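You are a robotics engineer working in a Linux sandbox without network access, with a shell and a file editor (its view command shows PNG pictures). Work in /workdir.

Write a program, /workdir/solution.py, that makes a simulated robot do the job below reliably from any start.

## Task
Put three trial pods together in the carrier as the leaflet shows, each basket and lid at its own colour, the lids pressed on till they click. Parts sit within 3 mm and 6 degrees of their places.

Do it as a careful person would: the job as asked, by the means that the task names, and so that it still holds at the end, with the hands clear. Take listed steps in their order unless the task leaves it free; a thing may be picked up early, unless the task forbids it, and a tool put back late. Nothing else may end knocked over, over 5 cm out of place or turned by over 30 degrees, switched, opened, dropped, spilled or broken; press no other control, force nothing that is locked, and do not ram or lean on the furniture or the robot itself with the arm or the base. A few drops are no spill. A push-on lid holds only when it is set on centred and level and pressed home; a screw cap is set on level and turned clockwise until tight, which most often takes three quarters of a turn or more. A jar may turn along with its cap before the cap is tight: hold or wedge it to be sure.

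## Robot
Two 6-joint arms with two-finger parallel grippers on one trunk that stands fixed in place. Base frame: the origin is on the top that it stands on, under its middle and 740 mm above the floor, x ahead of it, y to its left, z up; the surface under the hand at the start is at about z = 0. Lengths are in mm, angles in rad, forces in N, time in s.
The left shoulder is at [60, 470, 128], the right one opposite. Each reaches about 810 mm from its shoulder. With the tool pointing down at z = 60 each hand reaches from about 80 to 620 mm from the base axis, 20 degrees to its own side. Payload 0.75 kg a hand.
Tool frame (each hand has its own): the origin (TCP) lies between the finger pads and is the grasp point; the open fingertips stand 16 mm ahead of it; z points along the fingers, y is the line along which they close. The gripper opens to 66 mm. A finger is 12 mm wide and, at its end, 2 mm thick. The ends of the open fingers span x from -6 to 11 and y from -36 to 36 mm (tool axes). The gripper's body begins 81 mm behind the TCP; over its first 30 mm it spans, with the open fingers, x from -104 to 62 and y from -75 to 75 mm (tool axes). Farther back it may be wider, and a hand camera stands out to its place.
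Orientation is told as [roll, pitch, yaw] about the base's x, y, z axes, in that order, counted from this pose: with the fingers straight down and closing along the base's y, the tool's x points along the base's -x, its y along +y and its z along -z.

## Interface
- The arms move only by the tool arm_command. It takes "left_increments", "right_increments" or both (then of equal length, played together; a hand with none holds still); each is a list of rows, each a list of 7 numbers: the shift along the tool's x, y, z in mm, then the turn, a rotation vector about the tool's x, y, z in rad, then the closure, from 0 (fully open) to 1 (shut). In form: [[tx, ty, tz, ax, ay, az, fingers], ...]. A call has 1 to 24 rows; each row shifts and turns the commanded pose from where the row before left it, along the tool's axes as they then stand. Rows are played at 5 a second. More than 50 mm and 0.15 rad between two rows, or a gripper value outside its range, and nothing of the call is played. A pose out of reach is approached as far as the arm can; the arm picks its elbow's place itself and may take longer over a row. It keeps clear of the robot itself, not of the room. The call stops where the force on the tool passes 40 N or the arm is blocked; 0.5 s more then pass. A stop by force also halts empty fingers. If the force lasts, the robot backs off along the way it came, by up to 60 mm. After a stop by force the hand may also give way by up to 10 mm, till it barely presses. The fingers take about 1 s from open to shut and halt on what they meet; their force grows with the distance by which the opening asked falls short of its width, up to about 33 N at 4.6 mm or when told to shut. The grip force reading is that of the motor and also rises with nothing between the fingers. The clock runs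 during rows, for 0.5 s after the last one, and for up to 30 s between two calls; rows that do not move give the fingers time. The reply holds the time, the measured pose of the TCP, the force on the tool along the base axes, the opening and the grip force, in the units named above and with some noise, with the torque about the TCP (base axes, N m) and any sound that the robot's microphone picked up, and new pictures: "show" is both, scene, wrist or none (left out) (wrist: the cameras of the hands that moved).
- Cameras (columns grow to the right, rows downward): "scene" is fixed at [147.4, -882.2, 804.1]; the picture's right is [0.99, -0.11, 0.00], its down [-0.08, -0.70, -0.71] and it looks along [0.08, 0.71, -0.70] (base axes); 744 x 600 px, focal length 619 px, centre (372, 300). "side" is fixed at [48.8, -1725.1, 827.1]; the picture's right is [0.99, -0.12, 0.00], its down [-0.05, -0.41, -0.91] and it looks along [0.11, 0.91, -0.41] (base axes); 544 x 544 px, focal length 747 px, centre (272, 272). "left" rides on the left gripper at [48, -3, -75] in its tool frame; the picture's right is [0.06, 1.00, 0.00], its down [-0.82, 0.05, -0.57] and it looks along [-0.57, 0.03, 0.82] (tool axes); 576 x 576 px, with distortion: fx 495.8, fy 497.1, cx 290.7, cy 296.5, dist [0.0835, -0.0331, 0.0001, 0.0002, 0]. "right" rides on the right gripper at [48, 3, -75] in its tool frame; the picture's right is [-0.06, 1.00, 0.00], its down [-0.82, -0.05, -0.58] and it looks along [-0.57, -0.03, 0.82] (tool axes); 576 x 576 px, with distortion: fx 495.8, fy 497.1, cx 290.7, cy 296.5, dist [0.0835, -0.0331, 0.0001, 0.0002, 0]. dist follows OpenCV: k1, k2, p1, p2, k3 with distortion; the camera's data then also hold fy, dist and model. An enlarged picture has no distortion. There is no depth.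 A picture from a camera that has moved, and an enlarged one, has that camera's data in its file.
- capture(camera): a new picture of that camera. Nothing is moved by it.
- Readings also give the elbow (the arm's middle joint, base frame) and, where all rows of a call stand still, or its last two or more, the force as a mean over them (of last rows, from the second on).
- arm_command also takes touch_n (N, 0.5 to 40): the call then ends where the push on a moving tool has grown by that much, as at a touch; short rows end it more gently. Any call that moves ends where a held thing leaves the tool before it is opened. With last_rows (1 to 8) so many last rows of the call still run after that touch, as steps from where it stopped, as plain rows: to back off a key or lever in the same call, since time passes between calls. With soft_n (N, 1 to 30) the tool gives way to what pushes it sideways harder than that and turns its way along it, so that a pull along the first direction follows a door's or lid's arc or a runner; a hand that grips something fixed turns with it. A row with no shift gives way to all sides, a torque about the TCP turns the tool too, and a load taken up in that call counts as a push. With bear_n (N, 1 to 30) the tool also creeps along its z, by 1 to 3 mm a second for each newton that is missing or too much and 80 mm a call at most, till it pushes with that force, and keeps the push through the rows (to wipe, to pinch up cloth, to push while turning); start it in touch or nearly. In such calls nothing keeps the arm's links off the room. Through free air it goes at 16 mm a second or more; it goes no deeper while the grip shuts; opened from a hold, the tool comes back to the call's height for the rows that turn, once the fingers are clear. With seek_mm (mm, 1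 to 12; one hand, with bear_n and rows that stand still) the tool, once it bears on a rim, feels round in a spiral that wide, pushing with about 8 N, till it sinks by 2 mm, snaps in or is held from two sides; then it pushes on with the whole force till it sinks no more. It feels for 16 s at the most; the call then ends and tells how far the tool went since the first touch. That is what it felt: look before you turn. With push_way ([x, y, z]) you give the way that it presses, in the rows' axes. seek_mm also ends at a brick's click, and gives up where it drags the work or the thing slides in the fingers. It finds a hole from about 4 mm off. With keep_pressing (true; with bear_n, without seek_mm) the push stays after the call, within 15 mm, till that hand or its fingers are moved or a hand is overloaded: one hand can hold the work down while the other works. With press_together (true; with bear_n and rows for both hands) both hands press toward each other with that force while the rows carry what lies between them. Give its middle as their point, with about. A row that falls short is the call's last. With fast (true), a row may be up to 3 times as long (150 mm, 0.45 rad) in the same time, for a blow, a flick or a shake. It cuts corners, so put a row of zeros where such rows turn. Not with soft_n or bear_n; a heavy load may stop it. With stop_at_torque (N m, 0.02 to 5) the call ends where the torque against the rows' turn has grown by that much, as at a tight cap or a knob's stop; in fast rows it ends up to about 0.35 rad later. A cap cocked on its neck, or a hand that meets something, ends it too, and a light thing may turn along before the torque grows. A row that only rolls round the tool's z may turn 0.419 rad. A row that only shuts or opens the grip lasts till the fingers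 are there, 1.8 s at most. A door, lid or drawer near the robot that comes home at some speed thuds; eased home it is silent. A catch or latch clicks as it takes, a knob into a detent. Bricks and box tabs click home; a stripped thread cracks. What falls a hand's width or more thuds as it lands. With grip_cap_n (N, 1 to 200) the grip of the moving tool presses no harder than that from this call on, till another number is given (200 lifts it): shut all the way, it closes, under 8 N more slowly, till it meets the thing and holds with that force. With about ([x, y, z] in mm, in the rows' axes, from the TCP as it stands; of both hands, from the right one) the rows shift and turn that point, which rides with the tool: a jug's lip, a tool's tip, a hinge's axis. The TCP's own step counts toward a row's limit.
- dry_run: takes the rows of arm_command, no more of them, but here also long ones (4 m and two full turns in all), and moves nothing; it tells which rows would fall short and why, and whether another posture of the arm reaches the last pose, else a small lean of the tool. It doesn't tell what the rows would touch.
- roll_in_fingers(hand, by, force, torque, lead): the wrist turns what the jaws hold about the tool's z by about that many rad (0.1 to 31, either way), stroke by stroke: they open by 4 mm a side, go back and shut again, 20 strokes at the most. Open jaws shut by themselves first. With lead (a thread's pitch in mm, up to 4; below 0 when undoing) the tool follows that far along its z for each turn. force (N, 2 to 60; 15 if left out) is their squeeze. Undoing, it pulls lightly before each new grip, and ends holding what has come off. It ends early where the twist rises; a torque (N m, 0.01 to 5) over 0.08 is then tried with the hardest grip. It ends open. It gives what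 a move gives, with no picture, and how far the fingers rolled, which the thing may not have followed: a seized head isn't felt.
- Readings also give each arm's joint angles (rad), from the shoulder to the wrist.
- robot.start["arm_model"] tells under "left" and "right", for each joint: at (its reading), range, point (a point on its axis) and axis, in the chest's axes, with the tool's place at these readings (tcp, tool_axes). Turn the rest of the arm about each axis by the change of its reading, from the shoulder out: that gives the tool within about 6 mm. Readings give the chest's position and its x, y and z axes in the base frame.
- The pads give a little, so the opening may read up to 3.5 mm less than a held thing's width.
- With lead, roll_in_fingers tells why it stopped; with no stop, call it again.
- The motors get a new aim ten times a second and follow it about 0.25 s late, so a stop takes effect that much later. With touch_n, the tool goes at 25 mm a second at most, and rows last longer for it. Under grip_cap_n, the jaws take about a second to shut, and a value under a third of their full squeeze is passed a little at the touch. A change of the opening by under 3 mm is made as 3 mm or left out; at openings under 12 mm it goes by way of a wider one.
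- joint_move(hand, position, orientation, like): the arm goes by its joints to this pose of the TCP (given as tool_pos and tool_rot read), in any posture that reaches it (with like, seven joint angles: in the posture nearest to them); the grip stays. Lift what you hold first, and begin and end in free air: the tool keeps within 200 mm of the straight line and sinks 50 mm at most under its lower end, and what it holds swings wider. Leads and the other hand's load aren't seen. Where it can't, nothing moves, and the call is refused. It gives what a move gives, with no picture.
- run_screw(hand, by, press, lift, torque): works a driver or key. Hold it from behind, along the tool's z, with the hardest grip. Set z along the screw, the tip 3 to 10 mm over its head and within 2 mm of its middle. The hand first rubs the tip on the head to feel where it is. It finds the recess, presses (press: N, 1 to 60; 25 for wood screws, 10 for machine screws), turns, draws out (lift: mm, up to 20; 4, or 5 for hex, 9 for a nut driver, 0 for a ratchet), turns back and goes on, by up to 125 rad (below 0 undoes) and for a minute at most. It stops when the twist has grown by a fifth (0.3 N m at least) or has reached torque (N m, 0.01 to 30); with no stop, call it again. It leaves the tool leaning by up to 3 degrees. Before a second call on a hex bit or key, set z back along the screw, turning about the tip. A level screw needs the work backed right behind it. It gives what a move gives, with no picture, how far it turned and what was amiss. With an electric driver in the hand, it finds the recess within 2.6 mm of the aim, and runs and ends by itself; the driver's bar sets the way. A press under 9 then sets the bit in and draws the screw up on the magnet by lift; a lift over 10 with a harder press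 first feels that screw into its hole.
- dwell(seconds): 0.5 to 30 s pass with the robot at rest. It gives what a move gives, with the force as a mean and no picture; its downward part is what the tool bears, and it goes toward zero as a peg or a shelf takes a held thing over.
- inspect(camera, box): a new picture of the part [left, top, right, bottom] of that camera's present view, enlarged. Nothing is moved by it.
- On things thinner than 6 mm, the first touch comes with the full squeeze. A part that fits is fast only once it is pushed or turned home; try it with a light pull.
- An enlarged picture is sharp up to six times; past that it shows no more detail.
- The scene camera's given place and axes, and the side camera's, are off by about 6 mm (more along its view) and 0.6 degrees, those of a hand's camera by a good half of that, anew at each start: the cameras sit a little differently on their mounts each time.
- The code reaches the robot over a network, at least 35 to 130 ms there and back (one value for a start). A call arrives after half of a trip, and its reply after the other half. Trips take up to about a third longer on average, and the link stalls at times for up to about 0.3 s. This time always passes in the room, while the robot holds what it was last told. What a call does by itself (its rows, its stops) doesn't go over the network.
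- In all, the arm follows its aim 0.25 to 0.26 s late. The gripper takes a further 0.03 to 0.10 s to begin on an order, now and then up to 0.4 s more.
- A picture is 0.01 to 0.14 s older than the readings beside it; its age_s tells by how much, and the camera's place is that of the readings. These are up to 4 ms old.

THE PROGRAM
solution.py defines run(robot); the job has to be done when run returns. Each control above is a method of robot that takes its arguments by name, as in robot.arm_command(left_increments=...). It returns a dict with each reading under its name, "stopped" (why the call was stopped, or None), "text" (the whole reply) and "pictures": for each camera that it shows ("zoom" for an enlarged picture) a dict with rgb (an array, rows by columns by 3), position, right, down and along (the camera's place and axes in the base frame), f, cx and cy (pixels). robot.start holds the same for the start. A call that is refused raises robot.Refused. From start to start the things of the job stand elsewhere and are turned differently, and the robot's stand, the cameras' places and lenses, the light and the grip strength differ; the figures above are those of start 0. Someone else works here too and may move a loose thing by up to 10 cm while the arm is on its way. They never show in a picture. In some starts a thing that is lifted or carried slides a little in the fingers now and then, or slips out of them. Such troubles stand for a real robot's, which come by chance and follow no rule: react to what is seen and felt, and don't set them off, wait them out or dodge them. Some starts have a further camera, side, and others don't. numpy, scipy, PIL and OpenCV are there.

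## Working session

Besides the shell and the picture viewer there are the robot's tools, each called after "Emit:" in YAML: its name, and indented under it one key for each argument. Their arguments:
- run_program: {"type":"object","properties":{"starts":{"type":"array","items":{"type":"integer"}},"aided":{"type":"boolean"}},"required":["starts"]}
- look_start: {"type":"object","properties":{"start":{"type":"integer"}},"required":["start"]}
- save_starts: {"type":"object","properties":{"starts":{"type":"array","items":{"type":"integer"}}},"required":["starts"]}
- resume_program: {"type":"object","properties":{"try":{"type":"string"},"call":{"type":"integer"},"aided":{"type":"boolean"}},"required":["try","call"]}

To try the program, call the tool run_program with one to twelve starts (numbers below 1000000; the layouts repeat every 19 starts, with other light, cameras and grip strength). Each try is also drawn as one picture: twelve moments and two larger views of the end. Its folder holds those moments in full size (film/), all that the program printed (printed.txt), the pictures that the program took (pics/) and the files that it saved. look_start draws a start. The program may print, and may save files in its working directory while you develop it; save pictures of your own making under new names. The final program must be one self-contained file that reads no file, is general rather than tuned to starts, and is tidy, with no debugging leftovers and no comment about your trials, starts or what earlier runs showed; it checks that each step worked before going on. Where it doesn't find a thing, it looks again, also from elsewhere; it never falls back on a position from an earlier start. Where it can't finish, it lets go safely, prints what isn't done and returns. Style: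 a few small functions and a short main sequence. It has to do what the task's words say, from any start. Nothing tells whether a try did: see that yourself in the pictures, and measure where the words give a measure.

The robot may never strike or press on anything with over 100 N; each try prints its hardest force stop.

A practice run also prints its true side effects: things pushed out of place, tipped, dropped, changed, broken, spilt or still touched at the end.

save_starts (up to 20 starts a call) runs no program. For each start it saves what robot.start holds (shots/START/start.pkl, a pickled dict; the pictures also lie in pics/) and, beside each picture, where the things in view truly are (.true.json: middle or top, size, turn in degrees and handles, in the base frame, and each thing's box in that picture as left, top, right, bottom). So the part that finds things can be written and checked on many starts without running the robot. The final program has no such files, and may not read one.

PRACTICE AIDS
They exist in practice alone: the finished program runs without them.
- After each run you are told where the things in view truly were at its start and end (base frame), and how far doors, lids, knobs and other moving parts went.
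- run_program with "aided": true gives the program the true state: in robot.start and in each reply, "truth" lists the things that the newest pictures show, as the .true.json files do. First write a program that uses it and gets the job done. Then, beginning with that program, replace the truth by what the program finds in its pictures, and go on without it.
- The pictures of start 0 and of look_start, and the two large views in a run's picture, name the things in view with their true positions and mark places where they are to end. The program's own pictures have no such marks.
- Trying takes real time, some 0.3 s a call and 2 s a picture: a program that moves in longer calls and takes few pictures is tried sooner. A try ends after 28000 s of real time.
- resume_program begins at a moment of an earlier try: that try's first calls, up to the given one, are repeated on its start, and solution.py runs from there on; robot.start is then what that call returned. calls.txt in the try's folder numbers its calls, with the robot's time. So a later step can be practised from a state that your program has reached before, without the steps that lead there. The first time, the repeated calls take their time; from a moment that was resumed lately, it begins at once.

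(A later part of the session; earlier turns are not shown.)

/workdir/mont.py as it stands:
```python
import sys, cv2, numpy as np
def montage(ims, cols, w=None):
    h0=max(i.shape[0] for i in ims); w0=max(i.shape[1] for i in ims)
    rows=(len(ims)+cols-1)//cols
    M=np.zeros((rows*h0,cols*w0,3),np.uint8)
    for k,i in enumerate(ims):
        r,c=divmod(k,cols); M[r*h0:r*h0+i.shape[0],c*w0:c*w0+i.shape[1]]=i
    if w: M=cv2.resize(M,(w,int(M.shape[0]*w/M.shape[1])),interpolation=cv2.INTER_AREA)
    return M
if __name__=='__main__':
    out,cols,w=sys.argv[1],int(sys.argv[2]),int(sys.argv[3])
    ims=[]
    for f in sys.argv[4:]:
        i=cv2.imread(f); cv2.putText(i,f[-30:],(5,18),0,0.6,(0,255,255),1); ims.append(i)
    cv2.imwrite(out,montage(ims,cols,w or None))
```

View /workdir/tmp/a.png

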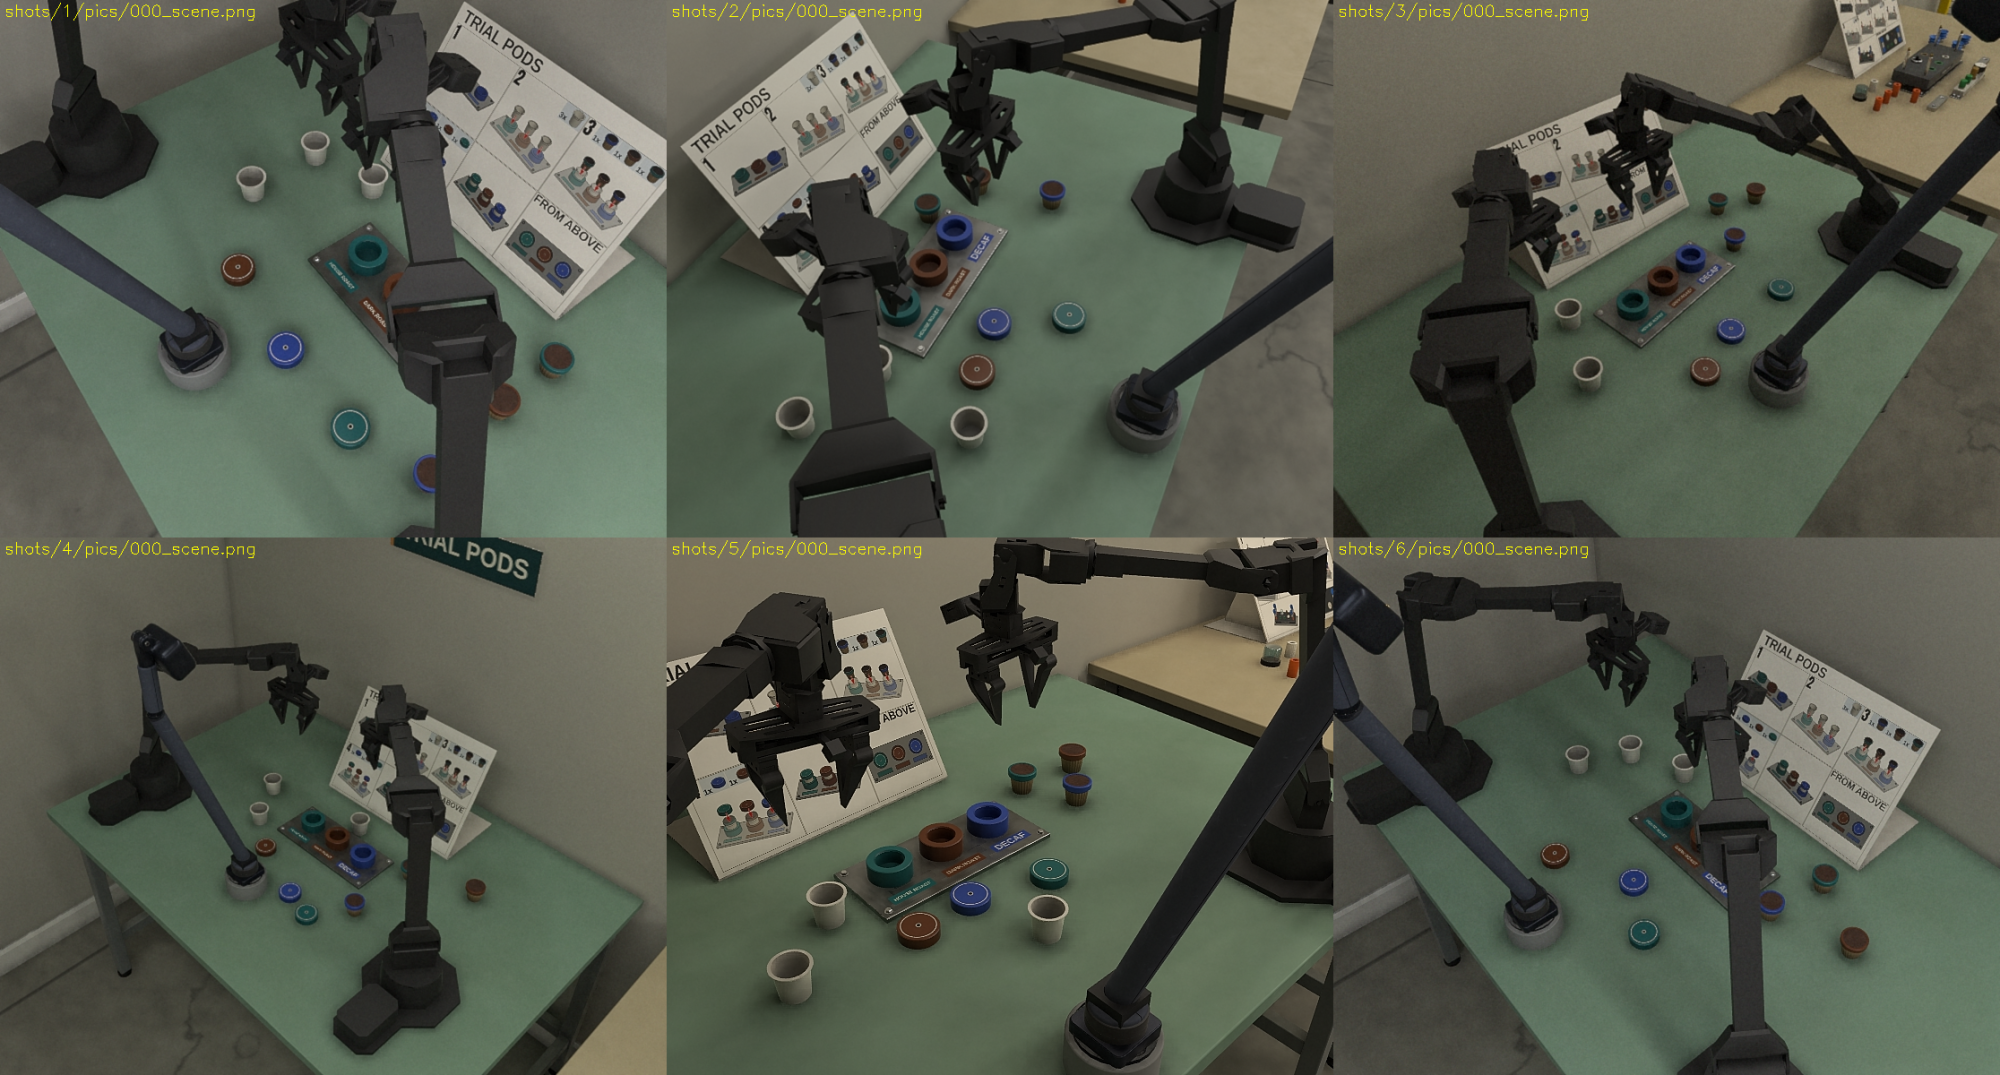

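View /workdir/tmp/b.png

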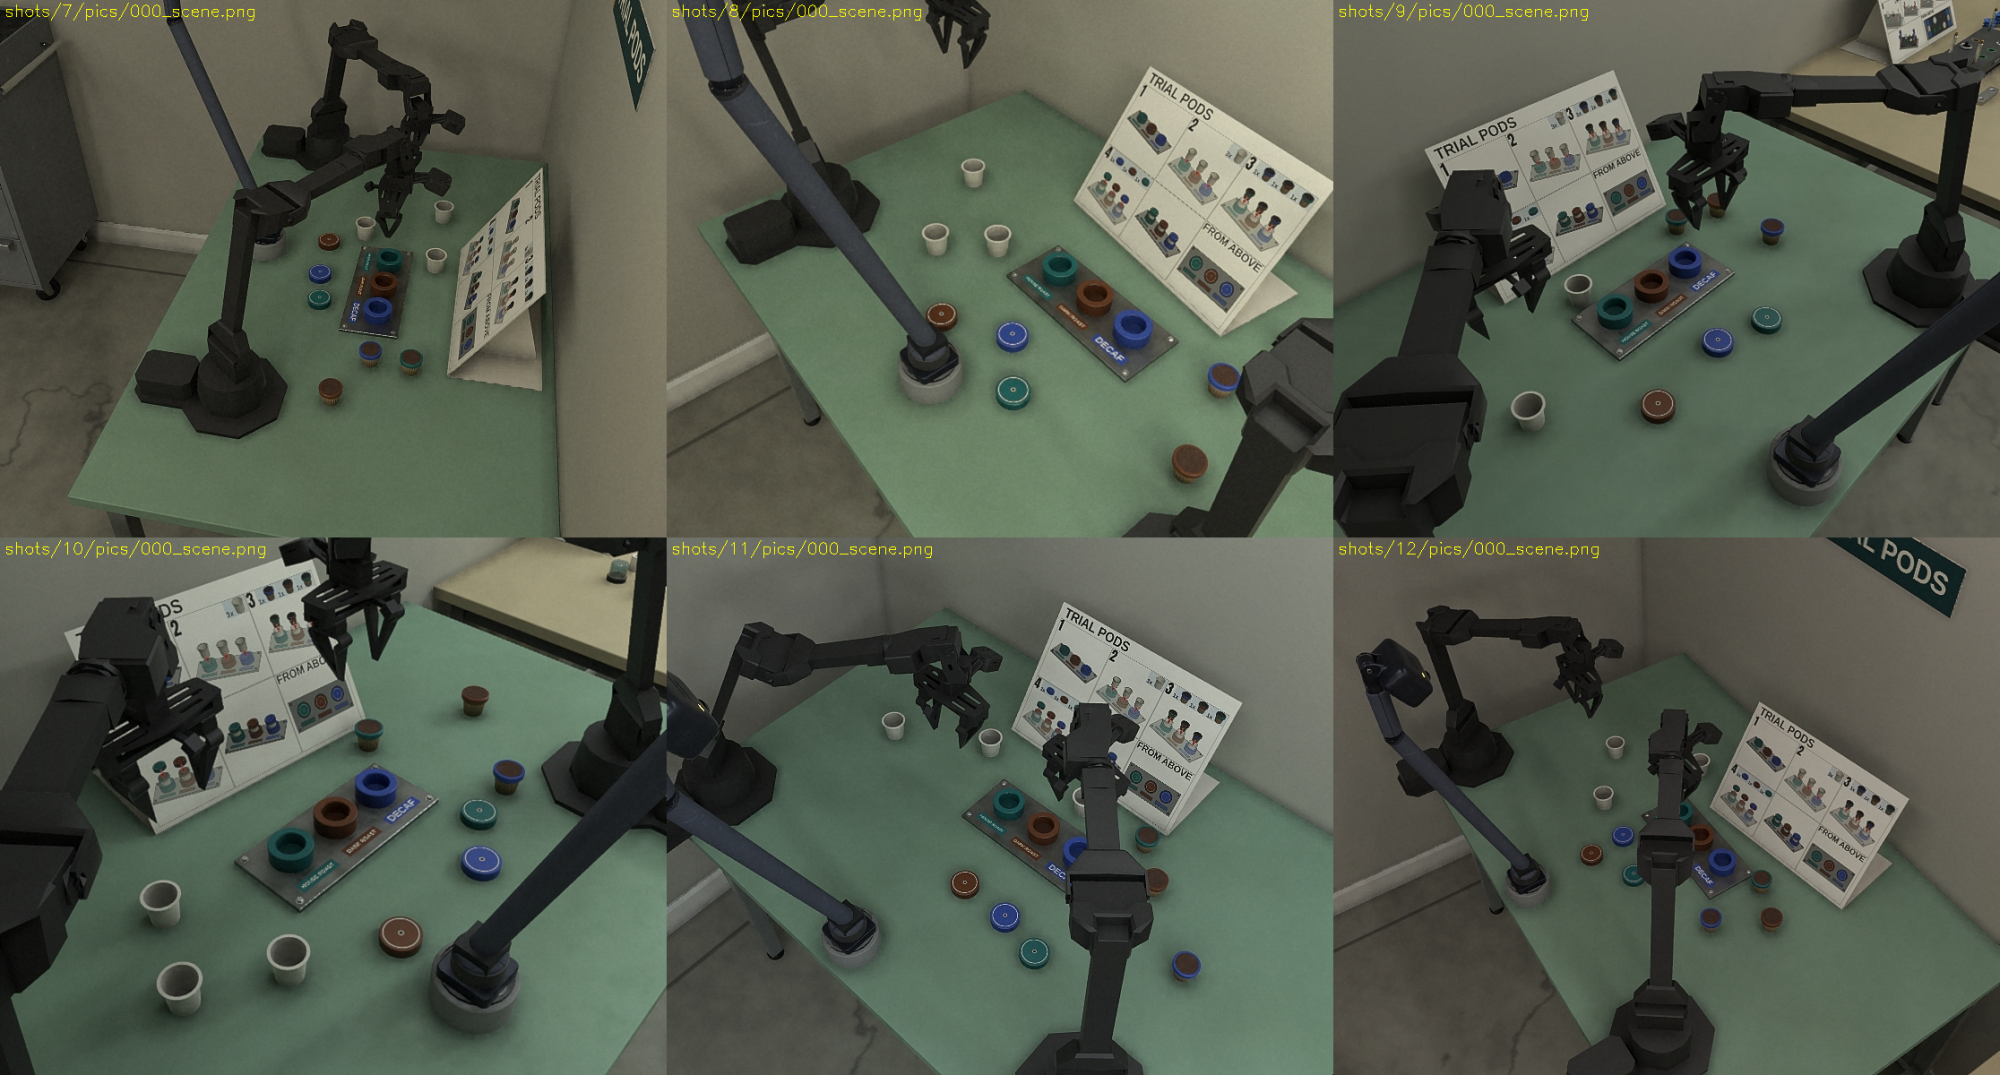

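View /workdir/tmp/c.png

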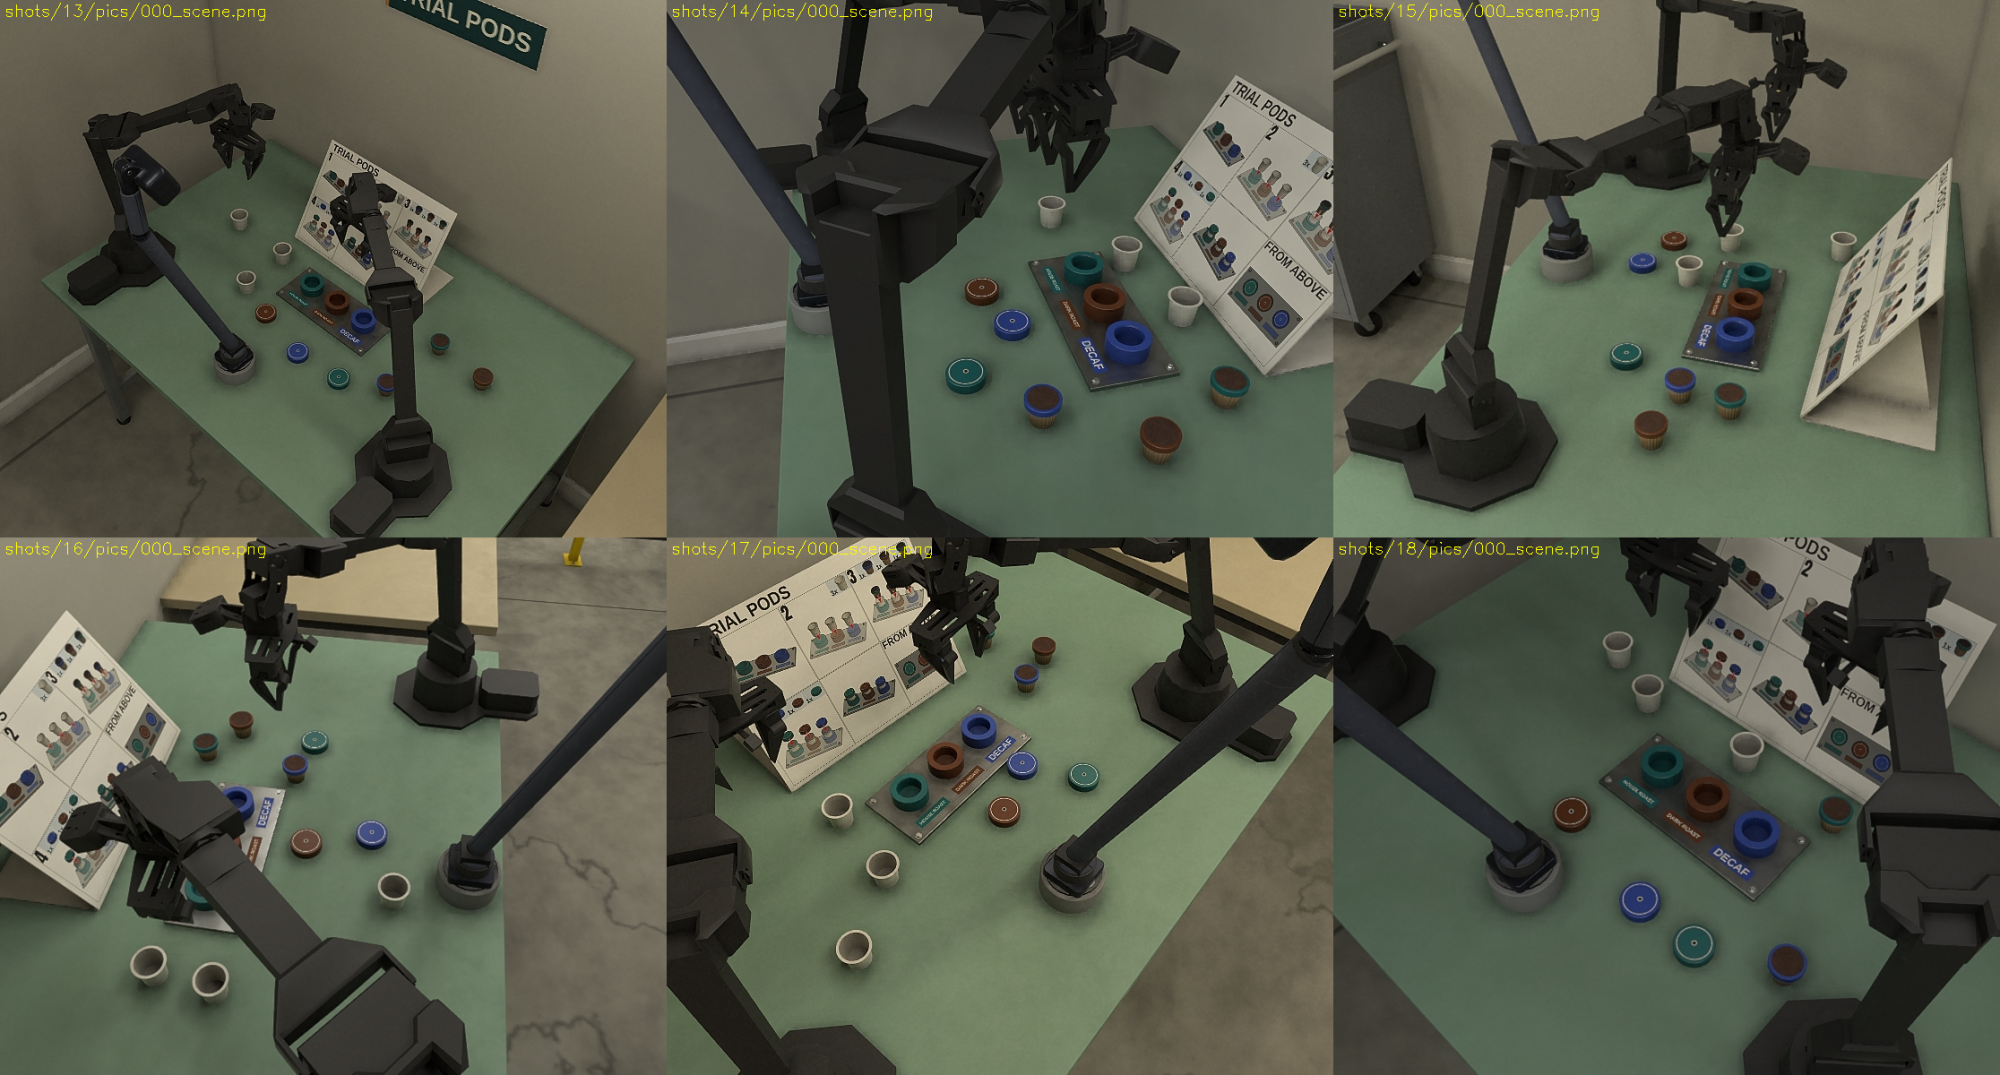

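```bash
cd /workdir; cat > lay.py <<'E'
import json,glob,pickle,numpy as np,cv2
from mont import montage
ims=[]
for s in range(19):
    T={}
    for f in glob.glob(f'shots/{s}/pics/*.true.json'):
        for t in json.load(open(f))['things']:
            T[(t['name'],tuple(t['centre']))]=t
    st=pickle.load(open(f'shots/{s}/start.pkl','rb'))
    print(s,list(st['pictures']),st['left_tool_pos'],st['right_tool_pos'],st['left_tool_rot'],st['right_tool_rot'],st['chest position'],st['arm_model']['left']['point'][0], st['pictures']['left']['f'], st['pictures']['left']['rgb'].shape, st['pictures']['scene']['rgb'].shape)
    im=np.full((400,620,3),255,np.uint8)
    P=lambda x,y:(int(310-y/2),int(380-x/2))
    for k in sorted(T):
        t=T[k]; c=t['centre']
        print('    ',t['name'],c,t['size'],t['yaw'])
        n=t['name']
        col=(128,128,0) if 'teal' in n else (0,60,140) if 'brown' in n else (255,0,0) if 'blue' in n else (100,100,100)
        if 'leaflet' in n or 'pod' not in n and 'basket' not in n:
            b=cv2.boxPoints(((c[0],c[1]),(t['size'][0],t['size'][1]),t['yaw']))
            cv2.polylines(im,[np.array([P(*p) for p in b])],True,(0,0,0))
        else: cv2.circle(im,P(c[0],c[1]),int(t['size'][0]/4),col,-1 if 'lid' in n else 2)
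    cv2.circle(im,P(60,470),30,(0,0,0));cv2.circle(im,P(60,-470),30,(0,0,0));cv2.circle(im,P(0,0),20,(0,0,0))
    cv2.putText(im,str(s),(5,25),0,1,(0,0,255))
    ims.append(im)
cv2.imwrite('tmp/a.png',montage(ims,4,2000))
E
python3 lay.py
```

```text
0 ['scene', 'right', 'left', 'side'] [317.4, 153.4, 221.0] [329.3, -125.1, 266.8] [0.01, 0.01, -0.005] [-0.014, 0.012, 0.005] [0.1, -0.2, 128.0] [60.0, 470.0, -48.0] 495.8 (576, 576, 3) (600, 744, 3)
     blue filter basket [294.0, -342.0, 21.0] [48.0, 48.0, 41.0] 45.0
     blue pod lid [227.0, -101.0, 8.0] [56.0, 56.0, 16.0] 156.0
     brown filter basket [392.0, -541.0, 21.0] [48.0, 48.0, 41.0] -172.0
     brown pod lid [245.0, -17.0, 8.0] [56.0, 56.0, 16.0] 9.0
     empty pod cup [249.0, 83.0, 22.0] [50.0, 50.0, 45.0] -6.0
     empty pod cup [337.0, 173.0, 22.0] [50.0, 50.0, 45.0] -41.0
     empty pod cup [515.0, 258.0, 22.0] [50.0, 50.0, 45.0] 177.0
     pod leaflet [619.0, -116.0, 133.0] [420.0, 193.0, 265.0] -76.0
     teal filter basket [420.0, -407.0, 21.0] [48.0, 48.0, 41.0] 126.0
     teal pod lid [129.0, -118.0, 8.0] [56.0, 56.0, 16.0] 9.0
1 ['scene', 'right', 'left', 'side'] [323.1, 141.7, 246.8] [283.1, -57.0, 271.6] [0.014, 0.01, -0.003] [-0.014, 0.009, 0.004] [-0.2, -0.0, 127.9] [60.0, 470.0, -48.0] 495.8 (576, 576, 3) (600, 744, 3)
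     blue filter basket [158.0, -338.0, 21.0] [48.0, 48.0, 41.0] -88.0
     blue pod lid [112.0, -67.0, 8.0] [56.0, 56.0, 16.0] 55.0
     brown filter basket [304.0, -319.0, 21.0] [48.0, 48.0, 41.0] 20.0
     brown pod lid [131.0, 97.0, 8.0] [56.0, 56.0, 16.0] 35.0
     empty pod cup [239.0, 222.0, 22.0] [50.0, 50.0, 45.0] 174.0
     empty pod cup [376.0, 228.0, 22.0] [50.0, 50.0, 45.0] 161.0
     empty pod cup [410.0, 105.0, 22.0] [50.0, 50.0, 45.0] -154.0
     pod leaflet [568.0, -55.0, 133.0] [420.0, 193.0, 265.0] -89.0
     teal filter basket [411.0, -319.0, 21.0] [48.0, 48.0, 41.0] 152.0
     teal pod lid [117.0, -221.0, 8.0] [56.0, 56.0, 16.0] 126.0
2 ['scene', 'right', 'left', 'side'] [322.6, 141.9, 220.8] [325.9, -136.7, 221.0] [0.012, 0.007, -0.005] [-0.013, 0.007, 0.003] [-0.1, -0.1, 127.9] [60.0, 470.0, -48.0] 495.8 (576, 576, 3) (600, 744, 3)
     blue filter basket [292.0, -351.0, 21.0] [48.0, 48.0, 41.0] 56.0
     blue pod lid [263.0, -54.0, 8.0] [56.0, 56.0, 16.0] -18.0
     brown filter basket [433.0, -324.0, 21.0] [48.0, 48.0, 41.0] -77.0
     brown pod lid [247.0, 36.0, 8.0] [56.0, 56.0, 16.0] 10.0
     empty pod cup [208.0, 131.0, 22.0] [50.0, 50.0, 45.0] -81.0
     empty pod cup [381.0, 102.0, 22.0] [50.0, 50.0, 45.0] -149.0
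     empty pod cup [432.0, 224.0, 22.0] [50.0, 50.0, 45.0] 52.0
     pod leaflet [661.0, -180.0, 133.0] [420.0, 193.0, 265.0] -90.0
     teal filter basket [481.0, -219.0, 21.0] [48.0, 48.0, 41.0] 138.0
     teal pod lid [161.0, -119.0, 8.0] [56.0, 56.0, 16.0] -20.0
3 ['scene', 'right', 'left', 'side'] [343.6, 237.0, 221.4] [352.0, -32.9, 219.5] [0.009, 0.012, -0.003] [-0.014, 0.009, 0.004] [0.2, 0.1, 128.0] [60.0, 470.0, -48.0] 495.8 (576, 576, 3) (600, 744, 3)
     blue filter basket [275.0, -251.0, 21.0] [48.0, 48.0, 41.0] 136.0
     blue pod lid [130.0, -42.0, 8.0] [56.0, 56.0, 16.0] -85.0
     brown filter basket [340.0, -430.0, 21.0] [48.0, 48.0, 41.0] 39.0
     brown pod lid [109.0, 64.0, 8.0] [56.0, 56.0, 16.0] 23.0
     empty pod cup [249.0, 214.0, 22.0] [50.0, 50.0, 45.0] 68.0
     empty pod cup [380.0, 142.0, 22.0] [50.0, 50.0, 45.0] -96.0
     empty pod cup [445.0, 361.0, 22.0] [50.0, 50.0, 45.0] -35.0
     pod leaflet [561.0, -103.0, 133.0] [420.0, 193.0, 265.0] -95.0
     teal filter basket [384.0, -334.0, 21.0] [48.0, 48.0, 41.0] -3.0
     teal pod lid [119.0, -201.0, 8.0] [56.0, 56.0, 16.0] -27.0
4 ['scene', 'right', 'left', 'side'] [311.9, 165.9, 241.9] [316.2, -157.1, 271.9] [0.012, 0.011, -0.003] [-0.012, 0.008, 0.005] [-0.1, -0.1, 127.9] [60.0, 470.0, -48.0] 495.8 (576, 576, 3) (600, 744, 3)
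     blue filter basket [126.0, -242.0, 21.0] [48.0, 48.0, 41.0] -176.0
     blue pod lid [55.0, -96.0, 8.0] [56.0, 56.0, 16.0] 5.0
     brown filter basket [362.0, -410.0, 21.0] [48.0, 48.0, 41.0] -163.0
     brown pod lid [116.0, 64.0, 8.0] [56.0, 56.0, 16.0] -17.0
     empty pod cup [177.0, 159.0, 22.0] [50.0, 50.0, 45.0] 147.0
     empty pod cup [285.0, 230.0, 22.0] [50.0, 50.0, 45.0] 62.0
     empty pod cup [337.0, -55.0, 22.0] [50.0, 50.0, 45.0] 141.0
     pod leaflet [508.0, -74.0, 133.0] [420.0, 193.0, 265.0] -89.0
     teal filter basket [304.0, -257.0, 21.0] [48.0, 48.0, 41.0] 75.0
     teal pod lid [37.0, -173.0, 8.0] [56.0, 56.0, 16.0] 80.0
5 ['scene', 'right', 'left', 'side'] [326.9, 132.0, 221.0] [366.9, -198.0, 221.1] [0.01, 0.009, -0.005] [-0.01, 0.01, 0.005] [-0.0, 0.0, 128.1] [60.0, 470.0, -48.0] 495.8 (576, 576, 3) (600, 744, 3)
     blue filter basket [378.0, -356.0, 21.0] [48.0, 48.0, 41.0] 35.0
     blue pod lid [294.0, -58.0, 8.0] [56.0, 56.0, 16.0] -20.0
     brown filter basket [459.0, -430.0, 21.0] [48.0, 48.0, 41.0] -17.0
     brown pod lid [290.0, 31.0, 8.0] [56.0, 56.0, 16.0] 29.0
     empty pod cup [182.0, -89.0, 22.0] [50.0, 50.0, 45.0] -80.0
     empty pod cup [304.0, 196.0, 22.0] [50.0, 50.0, 45.0] 77.0
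     empty pod cup [388.0, 100.0, 22.0] [50.0, 50.0, 45.0] 142.0
     pod leaflet [666.0, -33.0, 133.0] [420.0, 193.0, 265.0] -87.0
     teal filter basket [465.0, -315.0, 21.0] [48.0, 48.0, 41.0] 116.0
     teal pod lid [263.0, -176.0, 8.0] [56.0, 56.0, 16.0] -5.0
6 ['scene', 'right', 'left', 'side'] [357.8, 214.4, 220.9] [348.1, -56.7, 219.3] [0.011, 0.012, -0.004] [-0.014, 0.01, 0.003] [-0.0, -0.1, 128.1] [60.0, 470.0, -48.0] 495.8 (576, 576, 3) (600, 744, 3)
     blue filter basket [337.0, -246.0, 21.0] [48.0, 48.0, 41.0] 92.0
     blue pod lid [191.0, -37.0, 8.0] [56.0, 56.0, 16.0] -1.0
     brown filter basket [389.0, -391.0, 21.0] [48.0, 48.0, 41.0] 103.0
     brown pod lid [115.0, 111.0, 8.0] [56.0, 56.0, 16.0] 165.0
     empty pod cup [296.0, 290.0, 22.0] [50.0, 50.0, 45.0] 37.0
     empty pod cup [402.0, 245.0, 22.0] [50.0, 50.0, 45.0] -9.0
     empty pod cup [452.0, 124.0, 22.0] [50.0, 50.0, 45.0] -112.0
     pod leaflet [624.0, -71.0, 133.0] [420.0, 193.0, 265.0] -89.0
     teal filter basket [456.0, -266.0, 21.0] [48.0, 48.0, 41.0] -177.0
     teal pod lid [135.0, -140.0, 8.0] [56.0, 56.0, 16.0] -151.0
7 ['scene', 'right', 'left', 'side'] [330.3, 122.8, 220.0] [327.4, -130.8, 220.9] [0.014, 0.01, -0.005] [-0.012, 0.011, 0.003] [-0.1, -0.0, 128.2] [60.0, 470.0, -48.0] 495.8 (576, 576, 3) (600, 744, 3)
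     blue filter basket [315.0, -327.0, 21.0] [48.0, 48.0, 41.0] -36.0
     blue pod lid [154.0, -77.0, 8.0] [56.0, 56.0, 16.0] -84.0
     brown filter basket [255.0, -443.0, 21.0] [48.0, 48.0, 41.0] 18.0
     brown pod lid [149.0, 49.0, 8.0] [56.0, 56.0, 16.0] -96.0
     empty pod cup [234.0, 98.0, 22.0] [50.0, 50.0, 45.0] -82.0
     empty pod cup [420.0, 5.0, 22.0] [50.0, 50.0, 45.0] -74.0
     empty pod cup [421.0, 208.0, 22.0] [50.0, 50.0, 45.0] -39.0
     pod leaflet [574.0, -125.0, 133.0] [420.0, 193.0, 265.0] -90.0
     teal filter basket [401.0, -333.0, 21.0] [48.0, 48.0, 41.0] 33.0
     teal pod lid [172.0, -165.0, 8.0] [56.0, 56.0, 16.0] 73.0
8 ['scene', 'right', 'left', 'side'] [362.7, 413.2, 275.2] [395.4, -470.7, 203.1] [0.004, 0.012, 0.0] [-0.002, 0.014, 0.002] [0.1, -0.0, 128.1] [60.0, 470.0, -48.0] 495.8 (576, 576, 3) (600, 744, 3)
     blue filter basket [339.0, -300.0, 21.0] [48.0, 48.0, 41.0] 29.0
     blue pod lid [150.0, -20.0, 8.0] [56.0, 56.0, 16.0] -12.0
     brown filter basket [188.0, -359.0, 21.0] [48.0, 48.0, 41.0] 140.0
     brown pod lid [82.0, 89.0, 8.0] [56.0, 56.0, 16.0] -28.0
     empty pod cup [176.0, 241.0, 22.0] [50.0, 50.0, 45.0] 167.0
     empty pod cup [265.0, 165.0, 22.0] [50.0, 50.0, 45.0] -31.0
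     empty pod cup [357.0, 365.0, 22.0] [50.0, 50.0, 45.0] -85.0
     teal filter basket [480.0, -337.0, 21.0] [48.0, 48.0, 41.0] 142.0
     teal pod lid [80.0, -107.0, 8.0] [56.0, 56.0, 16.0] -77.0
9 ['scene', 'right', 'left', 'side'] [359.6, 211.3, 221.1] [321.3, -145.0, 221.0] [0.01, 0.012, -0.004] [-0.012, 0.009, 0.005] [-0.1, 0.1, 128.2] [60.0, 470.0, -48.0] 495.8 (576, 576, 3) (600, 744, 3)
     blue filter basket [347.0, -379.0, 21.0] [48.0, 48.0, 41.0] 96.0
     blue pod lid [241.0, -93.0, 8.0] [56.0, 56.0, 16.0] 128.0
     brown filter basket [483.0, -369.0, 21.0] [48.0, 48.0, 41.0] 130.0
     brown pod lid [222.0, 69.0, 8.0] [56.0, 56.0, 16.0] 2.0
     empty pod cup [342.0, 220.0, 22.0] [50.0, 50.0, 45.0] -82.0
     empty pod cup [451.0, 291.0, 22.0] [50.0, 50.0, 45.0] -127.0
     empty pod cup [490.0, 5.0, 22.0] [50.0, 50.0, 45.0] -28.0
     pod leaflet [676.0, -100.0, 133.0] [420.0, 193.0, 265.0] -90.0
     teal filter basket [506.0, -266.0, 21.0] [48.0, 48.0, 41.0] 7.0
     teal pod lid [213.0, -193.0, 8.0] [56.0, 56.0, 16.0] -39.0
10 ['scene', 'right', 'left', 'side'] [319.7, 149.5, 221.3] [319.7, -149.5, 261.2] [0.01, 0.009, -0.005] [-0.012, 0.009, 0.005] [0.0, 0.0, 128.2] [60.0, 470.0, -48.0] 495.8 (576, 576, 3) (600, 744, 3)
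     blue filter basket [176.0, -345.0, 21.0] [48.0, 48.0, 41.0] 169.0
     blue pod lid [110.0, -181.0, 8.0] [56.0, 56.0, 16.0] 176.0
     brown filter basket [335.0, -486.0, 21.0] [48.0, 48.0, 41.0] 125.0
     brown pod lid [111.0, -6.0, 8.0] [56.0, 56.0, 16.0] -179.0
     empty pod cup [177.0, 123.0, 22.0] [50.0, 50.0, 45.0] -163.0
     empty pod cup [237.0, 234.0, 22.0] [50.0, 50.0, 45.0] -107.0
     empty pod cup [355.0, 173.0, 22.0] [50.0, 50.0, 45.0] -28.0
     pod leaflet [562.0, -128.0, 133.0] [420.0, 193.0, 265.0] -96.0
     teal filter basket [404.0, -282.0, 21.0] [48.0, 48.0, 41.0] -179.0
     teal pod lid [169.0, -262.0, 8.0] [56.0, 56.0, 16.0] 172.0
11 ['scene', 'right', 'left', 'side'] [344.1, 75.3, 219.4] [370.3, -191.3, 221.0] [0.016, 0.01, -0.005] [-0.011, 0.014, 0.004] [0.0, 0.1, 128.1] [60.0, 470.0, -48.0] 495.8 (576, 576, 3) (600, 744, 3)
     blue filter basket [343.0, -472.0, 21.0] [48.0, 48.0, 41.0] 122.0
     blue pod lid [217.0, -171.0, 8.0] [56.0, 56.0, 16.0] -94.0
     brown filter basket [449.0, -336.0, 21.0] [48.0, 48.0, 41.0] 91.0
     brown pod lid [219.0, -68.0, 8.0] [56.0, 56.0, 16.0] 113.0
     empty pod cup [402.0, 316.0, 22.0] [50.0, 50.0, 45.0] -119.0
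     empty pod cup [506.0, 126.0, 22.0] [50.0, 50.0, 45.0] -68.0
     empty pod cup [512.0, -122.0, 22.0] [50.0, 50.0, 45.0] -59.0
     pod leaflet [671.0, -80.0, 133.0] [420.0, 193.0, 265.0] -92.0
     teal filter basket [521.0, -269.0, 21.0] [48.0, 48.0, 41.0] -70.0
     teal pod lid [197.0, -257.0, 8.0] [56.0, 56.0, 16.0] 106.0
12 ['scene', 'right', 'left', 'side'] [285.0, 209.9, 287.6] [343.3, -81.4, 219.7] [0.01, 0.009, -0.004] [-0.014, 0.011, 0.002] [0.1, 0.1, 128.1] [60.0, 470.0, -48.0] 495.8 (576, 576, 3) (600, 744, 3)
     blue filter basket [294.0, -308.0, 21.0] [48.0, 48.0, 41.0] 6.0
     blue pod lid [260.0, 14.0, 8.0] [56.0, 56.0, 16.0] -11.0
     brown filter basket [406.0, -380.0, 21.0] [48.0, 48.0, 41.0] 124.0
     brown pod lid [167.0, 5.0, 8.0] [56.0, 56.0, 16.0] 161.0
     empty pod cup [275.0, 133.0, 22.0] [50.0, 50.0, 45.0] -78.0
     empty pod cup [392.0, 275.0, 22.0] [50.0, 50.0, 45.0] 3.0
     empty pod cup [545.0, 97.0, 22.0] [50.0, 50.0, 45.0] -33.0
     pod leaflet [625.0, -211.0, 133.0] [420.0, 193.0, 265.0] -80.0
     teal filter basket [451.0, -286.0, 21.0] [48.0, 48.0, 41.0] -9.0
     teal pod lid [221.0, -101.0, 8.0] [56.0, 56.0, 16.0] 113.0
13 ['scene', 'right', 'left', 'side'] [265.3, 234.1, 339.0] [345.5, -72.2, 219.8] [0.011, 0.009, -0.005] [-0.012, 0.011, 0.004] [-0.1, -0.1, 128.0] [60.0, 470.0, -48.0] 495.8 (576, 576, 3) (600, 744, 3)
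     blue filter basket [198.0, -309.0, 21.0] [48.0, 48.0, 41.0] -104.0
     blue pod lid [132.0, -81.0, 8.0] [56.0, 56.0, 16.0] 88.0
     brown filter basket [366.0, -464.0, 21.0] [48.0, 48.0, 41.0] 82.0
     brown pod lid [166.0, 67.0, 8.0] [56.0, 56.0, 16.0] -161.0
     empty pod cup [195.0, 169.0, 22.0] [50.0, 50.0, 45.0] -120.0
     empty pod cup [335.0, 176.0, 22.0] [50.0, 50.0, 45.0] -76.0
     empty pod cup [347.0, 362.0, 22.0] [50.0, 50.0, 45.0] -125.0
     pod leaflet [512.0, 2.0, 133.0] [420.0, 193.0, 265.0] -91.0
     teal filter basket [380.0, -327.0, 21.0] [48.0, 48.0, 41.0] -123.0
     teal pod lid [144.0, -206.0, 8.0] [56.0, 56.0, 16.0] 87.0
14 ['scene', 'right', 'left', 'side'] [338.7, 95.5, 220.3] [297.6, -191.0, 306.9] [0.013, 0.01, -0.005] [-0.009, 0.009, 0.005] [0.1, 0.1, 128.0] [60.0, 470.0, -48.0] 495.8 (576, 576, 3) (600, 744, 3)
     blue filter basket [257.0, -278.0, 21.0] [48.0, 48.0, 41.0] -91.0
     blue pod lid [265.0, -102.0, 8.0] [56.0, 56.0, 16.0] 102.0
     brown filter basket [375.0, -360.0, 21.0] [48.0, 48.0, 41.0] 21.0
     brown pod lid [239.0, -13.0, 8.0] [56.0, 56.0, 16.0] -49.0
     empty pod cup [411.0, 168.0, 22.0] [50.0, 50.0, 45.0] 148.0
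     empty pod cup [491.0, 8.0, 22.0] [50.0, 50.0, 45.0] 132.0
     empty pod cup [519.0, -142.0, 22.0] [50.0, 50.0, 45.0] -162.0
     pod leaflet [666.0, -68.0, 133.0] [420.0, 193.0, 265.0] -89.0
     teal filter basket [498.0, -304.0, 21.0] [48.0, 48.0, 41.0] -76.0
     teal pod lid [178.0, -187.0, 8.0] [56.0, 56.0, 16.0] -72.0
15 ['scene', 'right', 'left', 'side'] [349.3, 229.1, 241.7] [334.7, -111.0, 220.3] [0.011, 0.01, -0.005] [-0.014, 0.009, 0.001] [0.0, 0.1, 128.1] [60.0, 470.0, -48.0] 495.8 (576, 576, 3) (600, 744, 3)
     blue filter basket [305.0, -289.0, 21.0] [48.0, 48.0, 41.0] -101.0
     blue pod lid [139.0, 47.0, 8.0] [56.0, 56.0, 16.0] -106.0
     brown filter basket [290.0, -390.0, 21.0] [48.0, 48.0, 41.0] 16.0
     brown pod lid [175.0, 143.0, 8.0] [56.0, 56.0, 16.0] 109.0
     empty pod cup [239.0, 18.0, 22.0] [50.0, 50.0, 45.0] 11.0
     empty pod cup [289.0, 161.0, 22.0] [50.0, 50.0, 45.0] -139.0
     empty pod cup [509.0, 187.0, 22.0] [50.0, 50.0, 45.0] -21.0
     pod leaflet [597.0, -82.0, 133.0] [420.0, 193.0, 265.0] -93.0
     teal filter basket [385.0, -301.0, 21.0] [48.0, 48.0, 41.0] 84.0
     teal pod lid [198.0, -228.0, 8.0] [56.0, 56.0, 16.0] 139.0
16 ['scene', 'right', 'left', 'side'] [358.0, 213.3, 221.6] [324.8, -138.4, 256.8] [0.007, 0.01, -0.004] [-0.009, 0.009, 0.005] [-0.0, 0.1, 128.0] [60.0, 470.0, -48.0] 495.8 (576, 576, 3) (600, 744, 3)
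     blue filter basket [322.0, -188.0, 21.0] [48.0, 48.0, 41.0] 68.0
     blue pod lid [164.0, -70.0, 8.0] [56.0, 56.0, 16.0] 58.0
     brown filter basket [452.0, -291.0, 21.0] [48.0, 48.0, 41.0] 177.0
     brown pod lid [272.0, -34.0, 8.0] [56.0, 56.0, 16.0] -97.0
     empty pod cup [115.0, 52.0, 22.0] [50.0, 50.0, 45.0] 43.0
     empty pod cup [353.0, 243.0, 22.0] [50.0, 50.0, 45.0] 137.0
     empty pod cup [447.0, 232.0, 22.0] [50.0, 50.0, 45.0] -41.0
     pod leaflet [672.0, -65.0, 133.0] [420.0, 193.0, 265.0] -89.0
     teal filter basket [503.0, -218.0, 21.0] [48.0, 48.0, 41.0] 157.0
     teal pod lid [303.0, -281.0, 8.0] [56.0, 56.0, 16.0] 163.0
17 ['scene', 'right', 'left', 'side'] [387.9, 237.0, 221.5] [278.6, -74.9, 250.7] [0.011, 0.012, -0.005] [-0.014, 0.007, 0.002] [0.1, -0.1, 128.0] [60.0, 470.0, -48.0] 495.8 (576, 576, 3) (600, 744, 3)
     blue filter basket [325.0, -299.0, 21.0] [48.0, 48.0, 41.0] 30.0
     blue pod lid [205.0, -135.0, 8.0] [56.0, 56.0, 16.0] 42.0
     brown filter basket [348.0, -384.0, 21.0] [48.0, 48.0, 41.0] -156.0
     brown pod lid [166.0, -38.0, 8.0] [56.0, 56.0, 16.0] 171.0
     empty pod cup [167.0, 294.0, 22.0] [50.0, 50.0, 45.0] -42.0
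     empty pod cup [232.0, 175.0, 22.0] [50.0, 50.0, 45.0] 178.0
     empty pod cup [368.0, 146.0, 22.0] [50.0, 50.0, 45.0] -119.0
     pod leaflet [556.0, -54.0, 133.0] [420.0, 193.0, 265.0] -95.0
     teal filter basket [471.0, -341.0, 21.0] [48.0, 48.0, 41.0] -115.0
     teal pod lid [105.0, -184.0, 8.0] [56.0, 56.0, 16.0] 58.0
18 ['scene', 'right', 'left', 'side'] [348.5, 49.7, 219.2] [331.7, -254.2, 264.3] [0.016, 0.01, -0.005] [-0.009, 0.011, 0.002] [0.2, 0.0, 128.1] [60.0, 470.0, -48.0] 495.8 (576, 576, 3) (600, 744, 3)
     blue filter basket [130.0, -342.0, 21.0] [48.0, 48.0, 41.0] -89.0
     blue pod lid [78.0, -140.0, 8.0] [56.0, 56.0, 16.0] 146.0
     brown filter basket [416.0, -355.0, 21.0] [48.0, 48.0, 41.0] -171.0
     brown pod lid [113.0, 33.0, 8.0] [56.0, 56.0, 16.0] 159.0
     empty pod cup [351.0, 107.0, 22.0] [50.0, 50.0, 45.0] -135.0
     empty pod cup [362.0, -88.0, 22.0] [50.0, 50.0, 45.0] -15.0
     empty pod cup [391.0, 214.0, 22.0] [50.0, 50.0, 45.0] -3.0
     pod leaflet [512.0, -89.0, 133.0] [420.0, 193.0, 265.0] -90.0
     teal filter basket [358.0, -253.0, 21.0] [48.0, 48.0, 41.0] -127.0
     teal pod lid [80.0, -235.0, 8.0] [56.0, 56.0, 16.0] -57.0
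```

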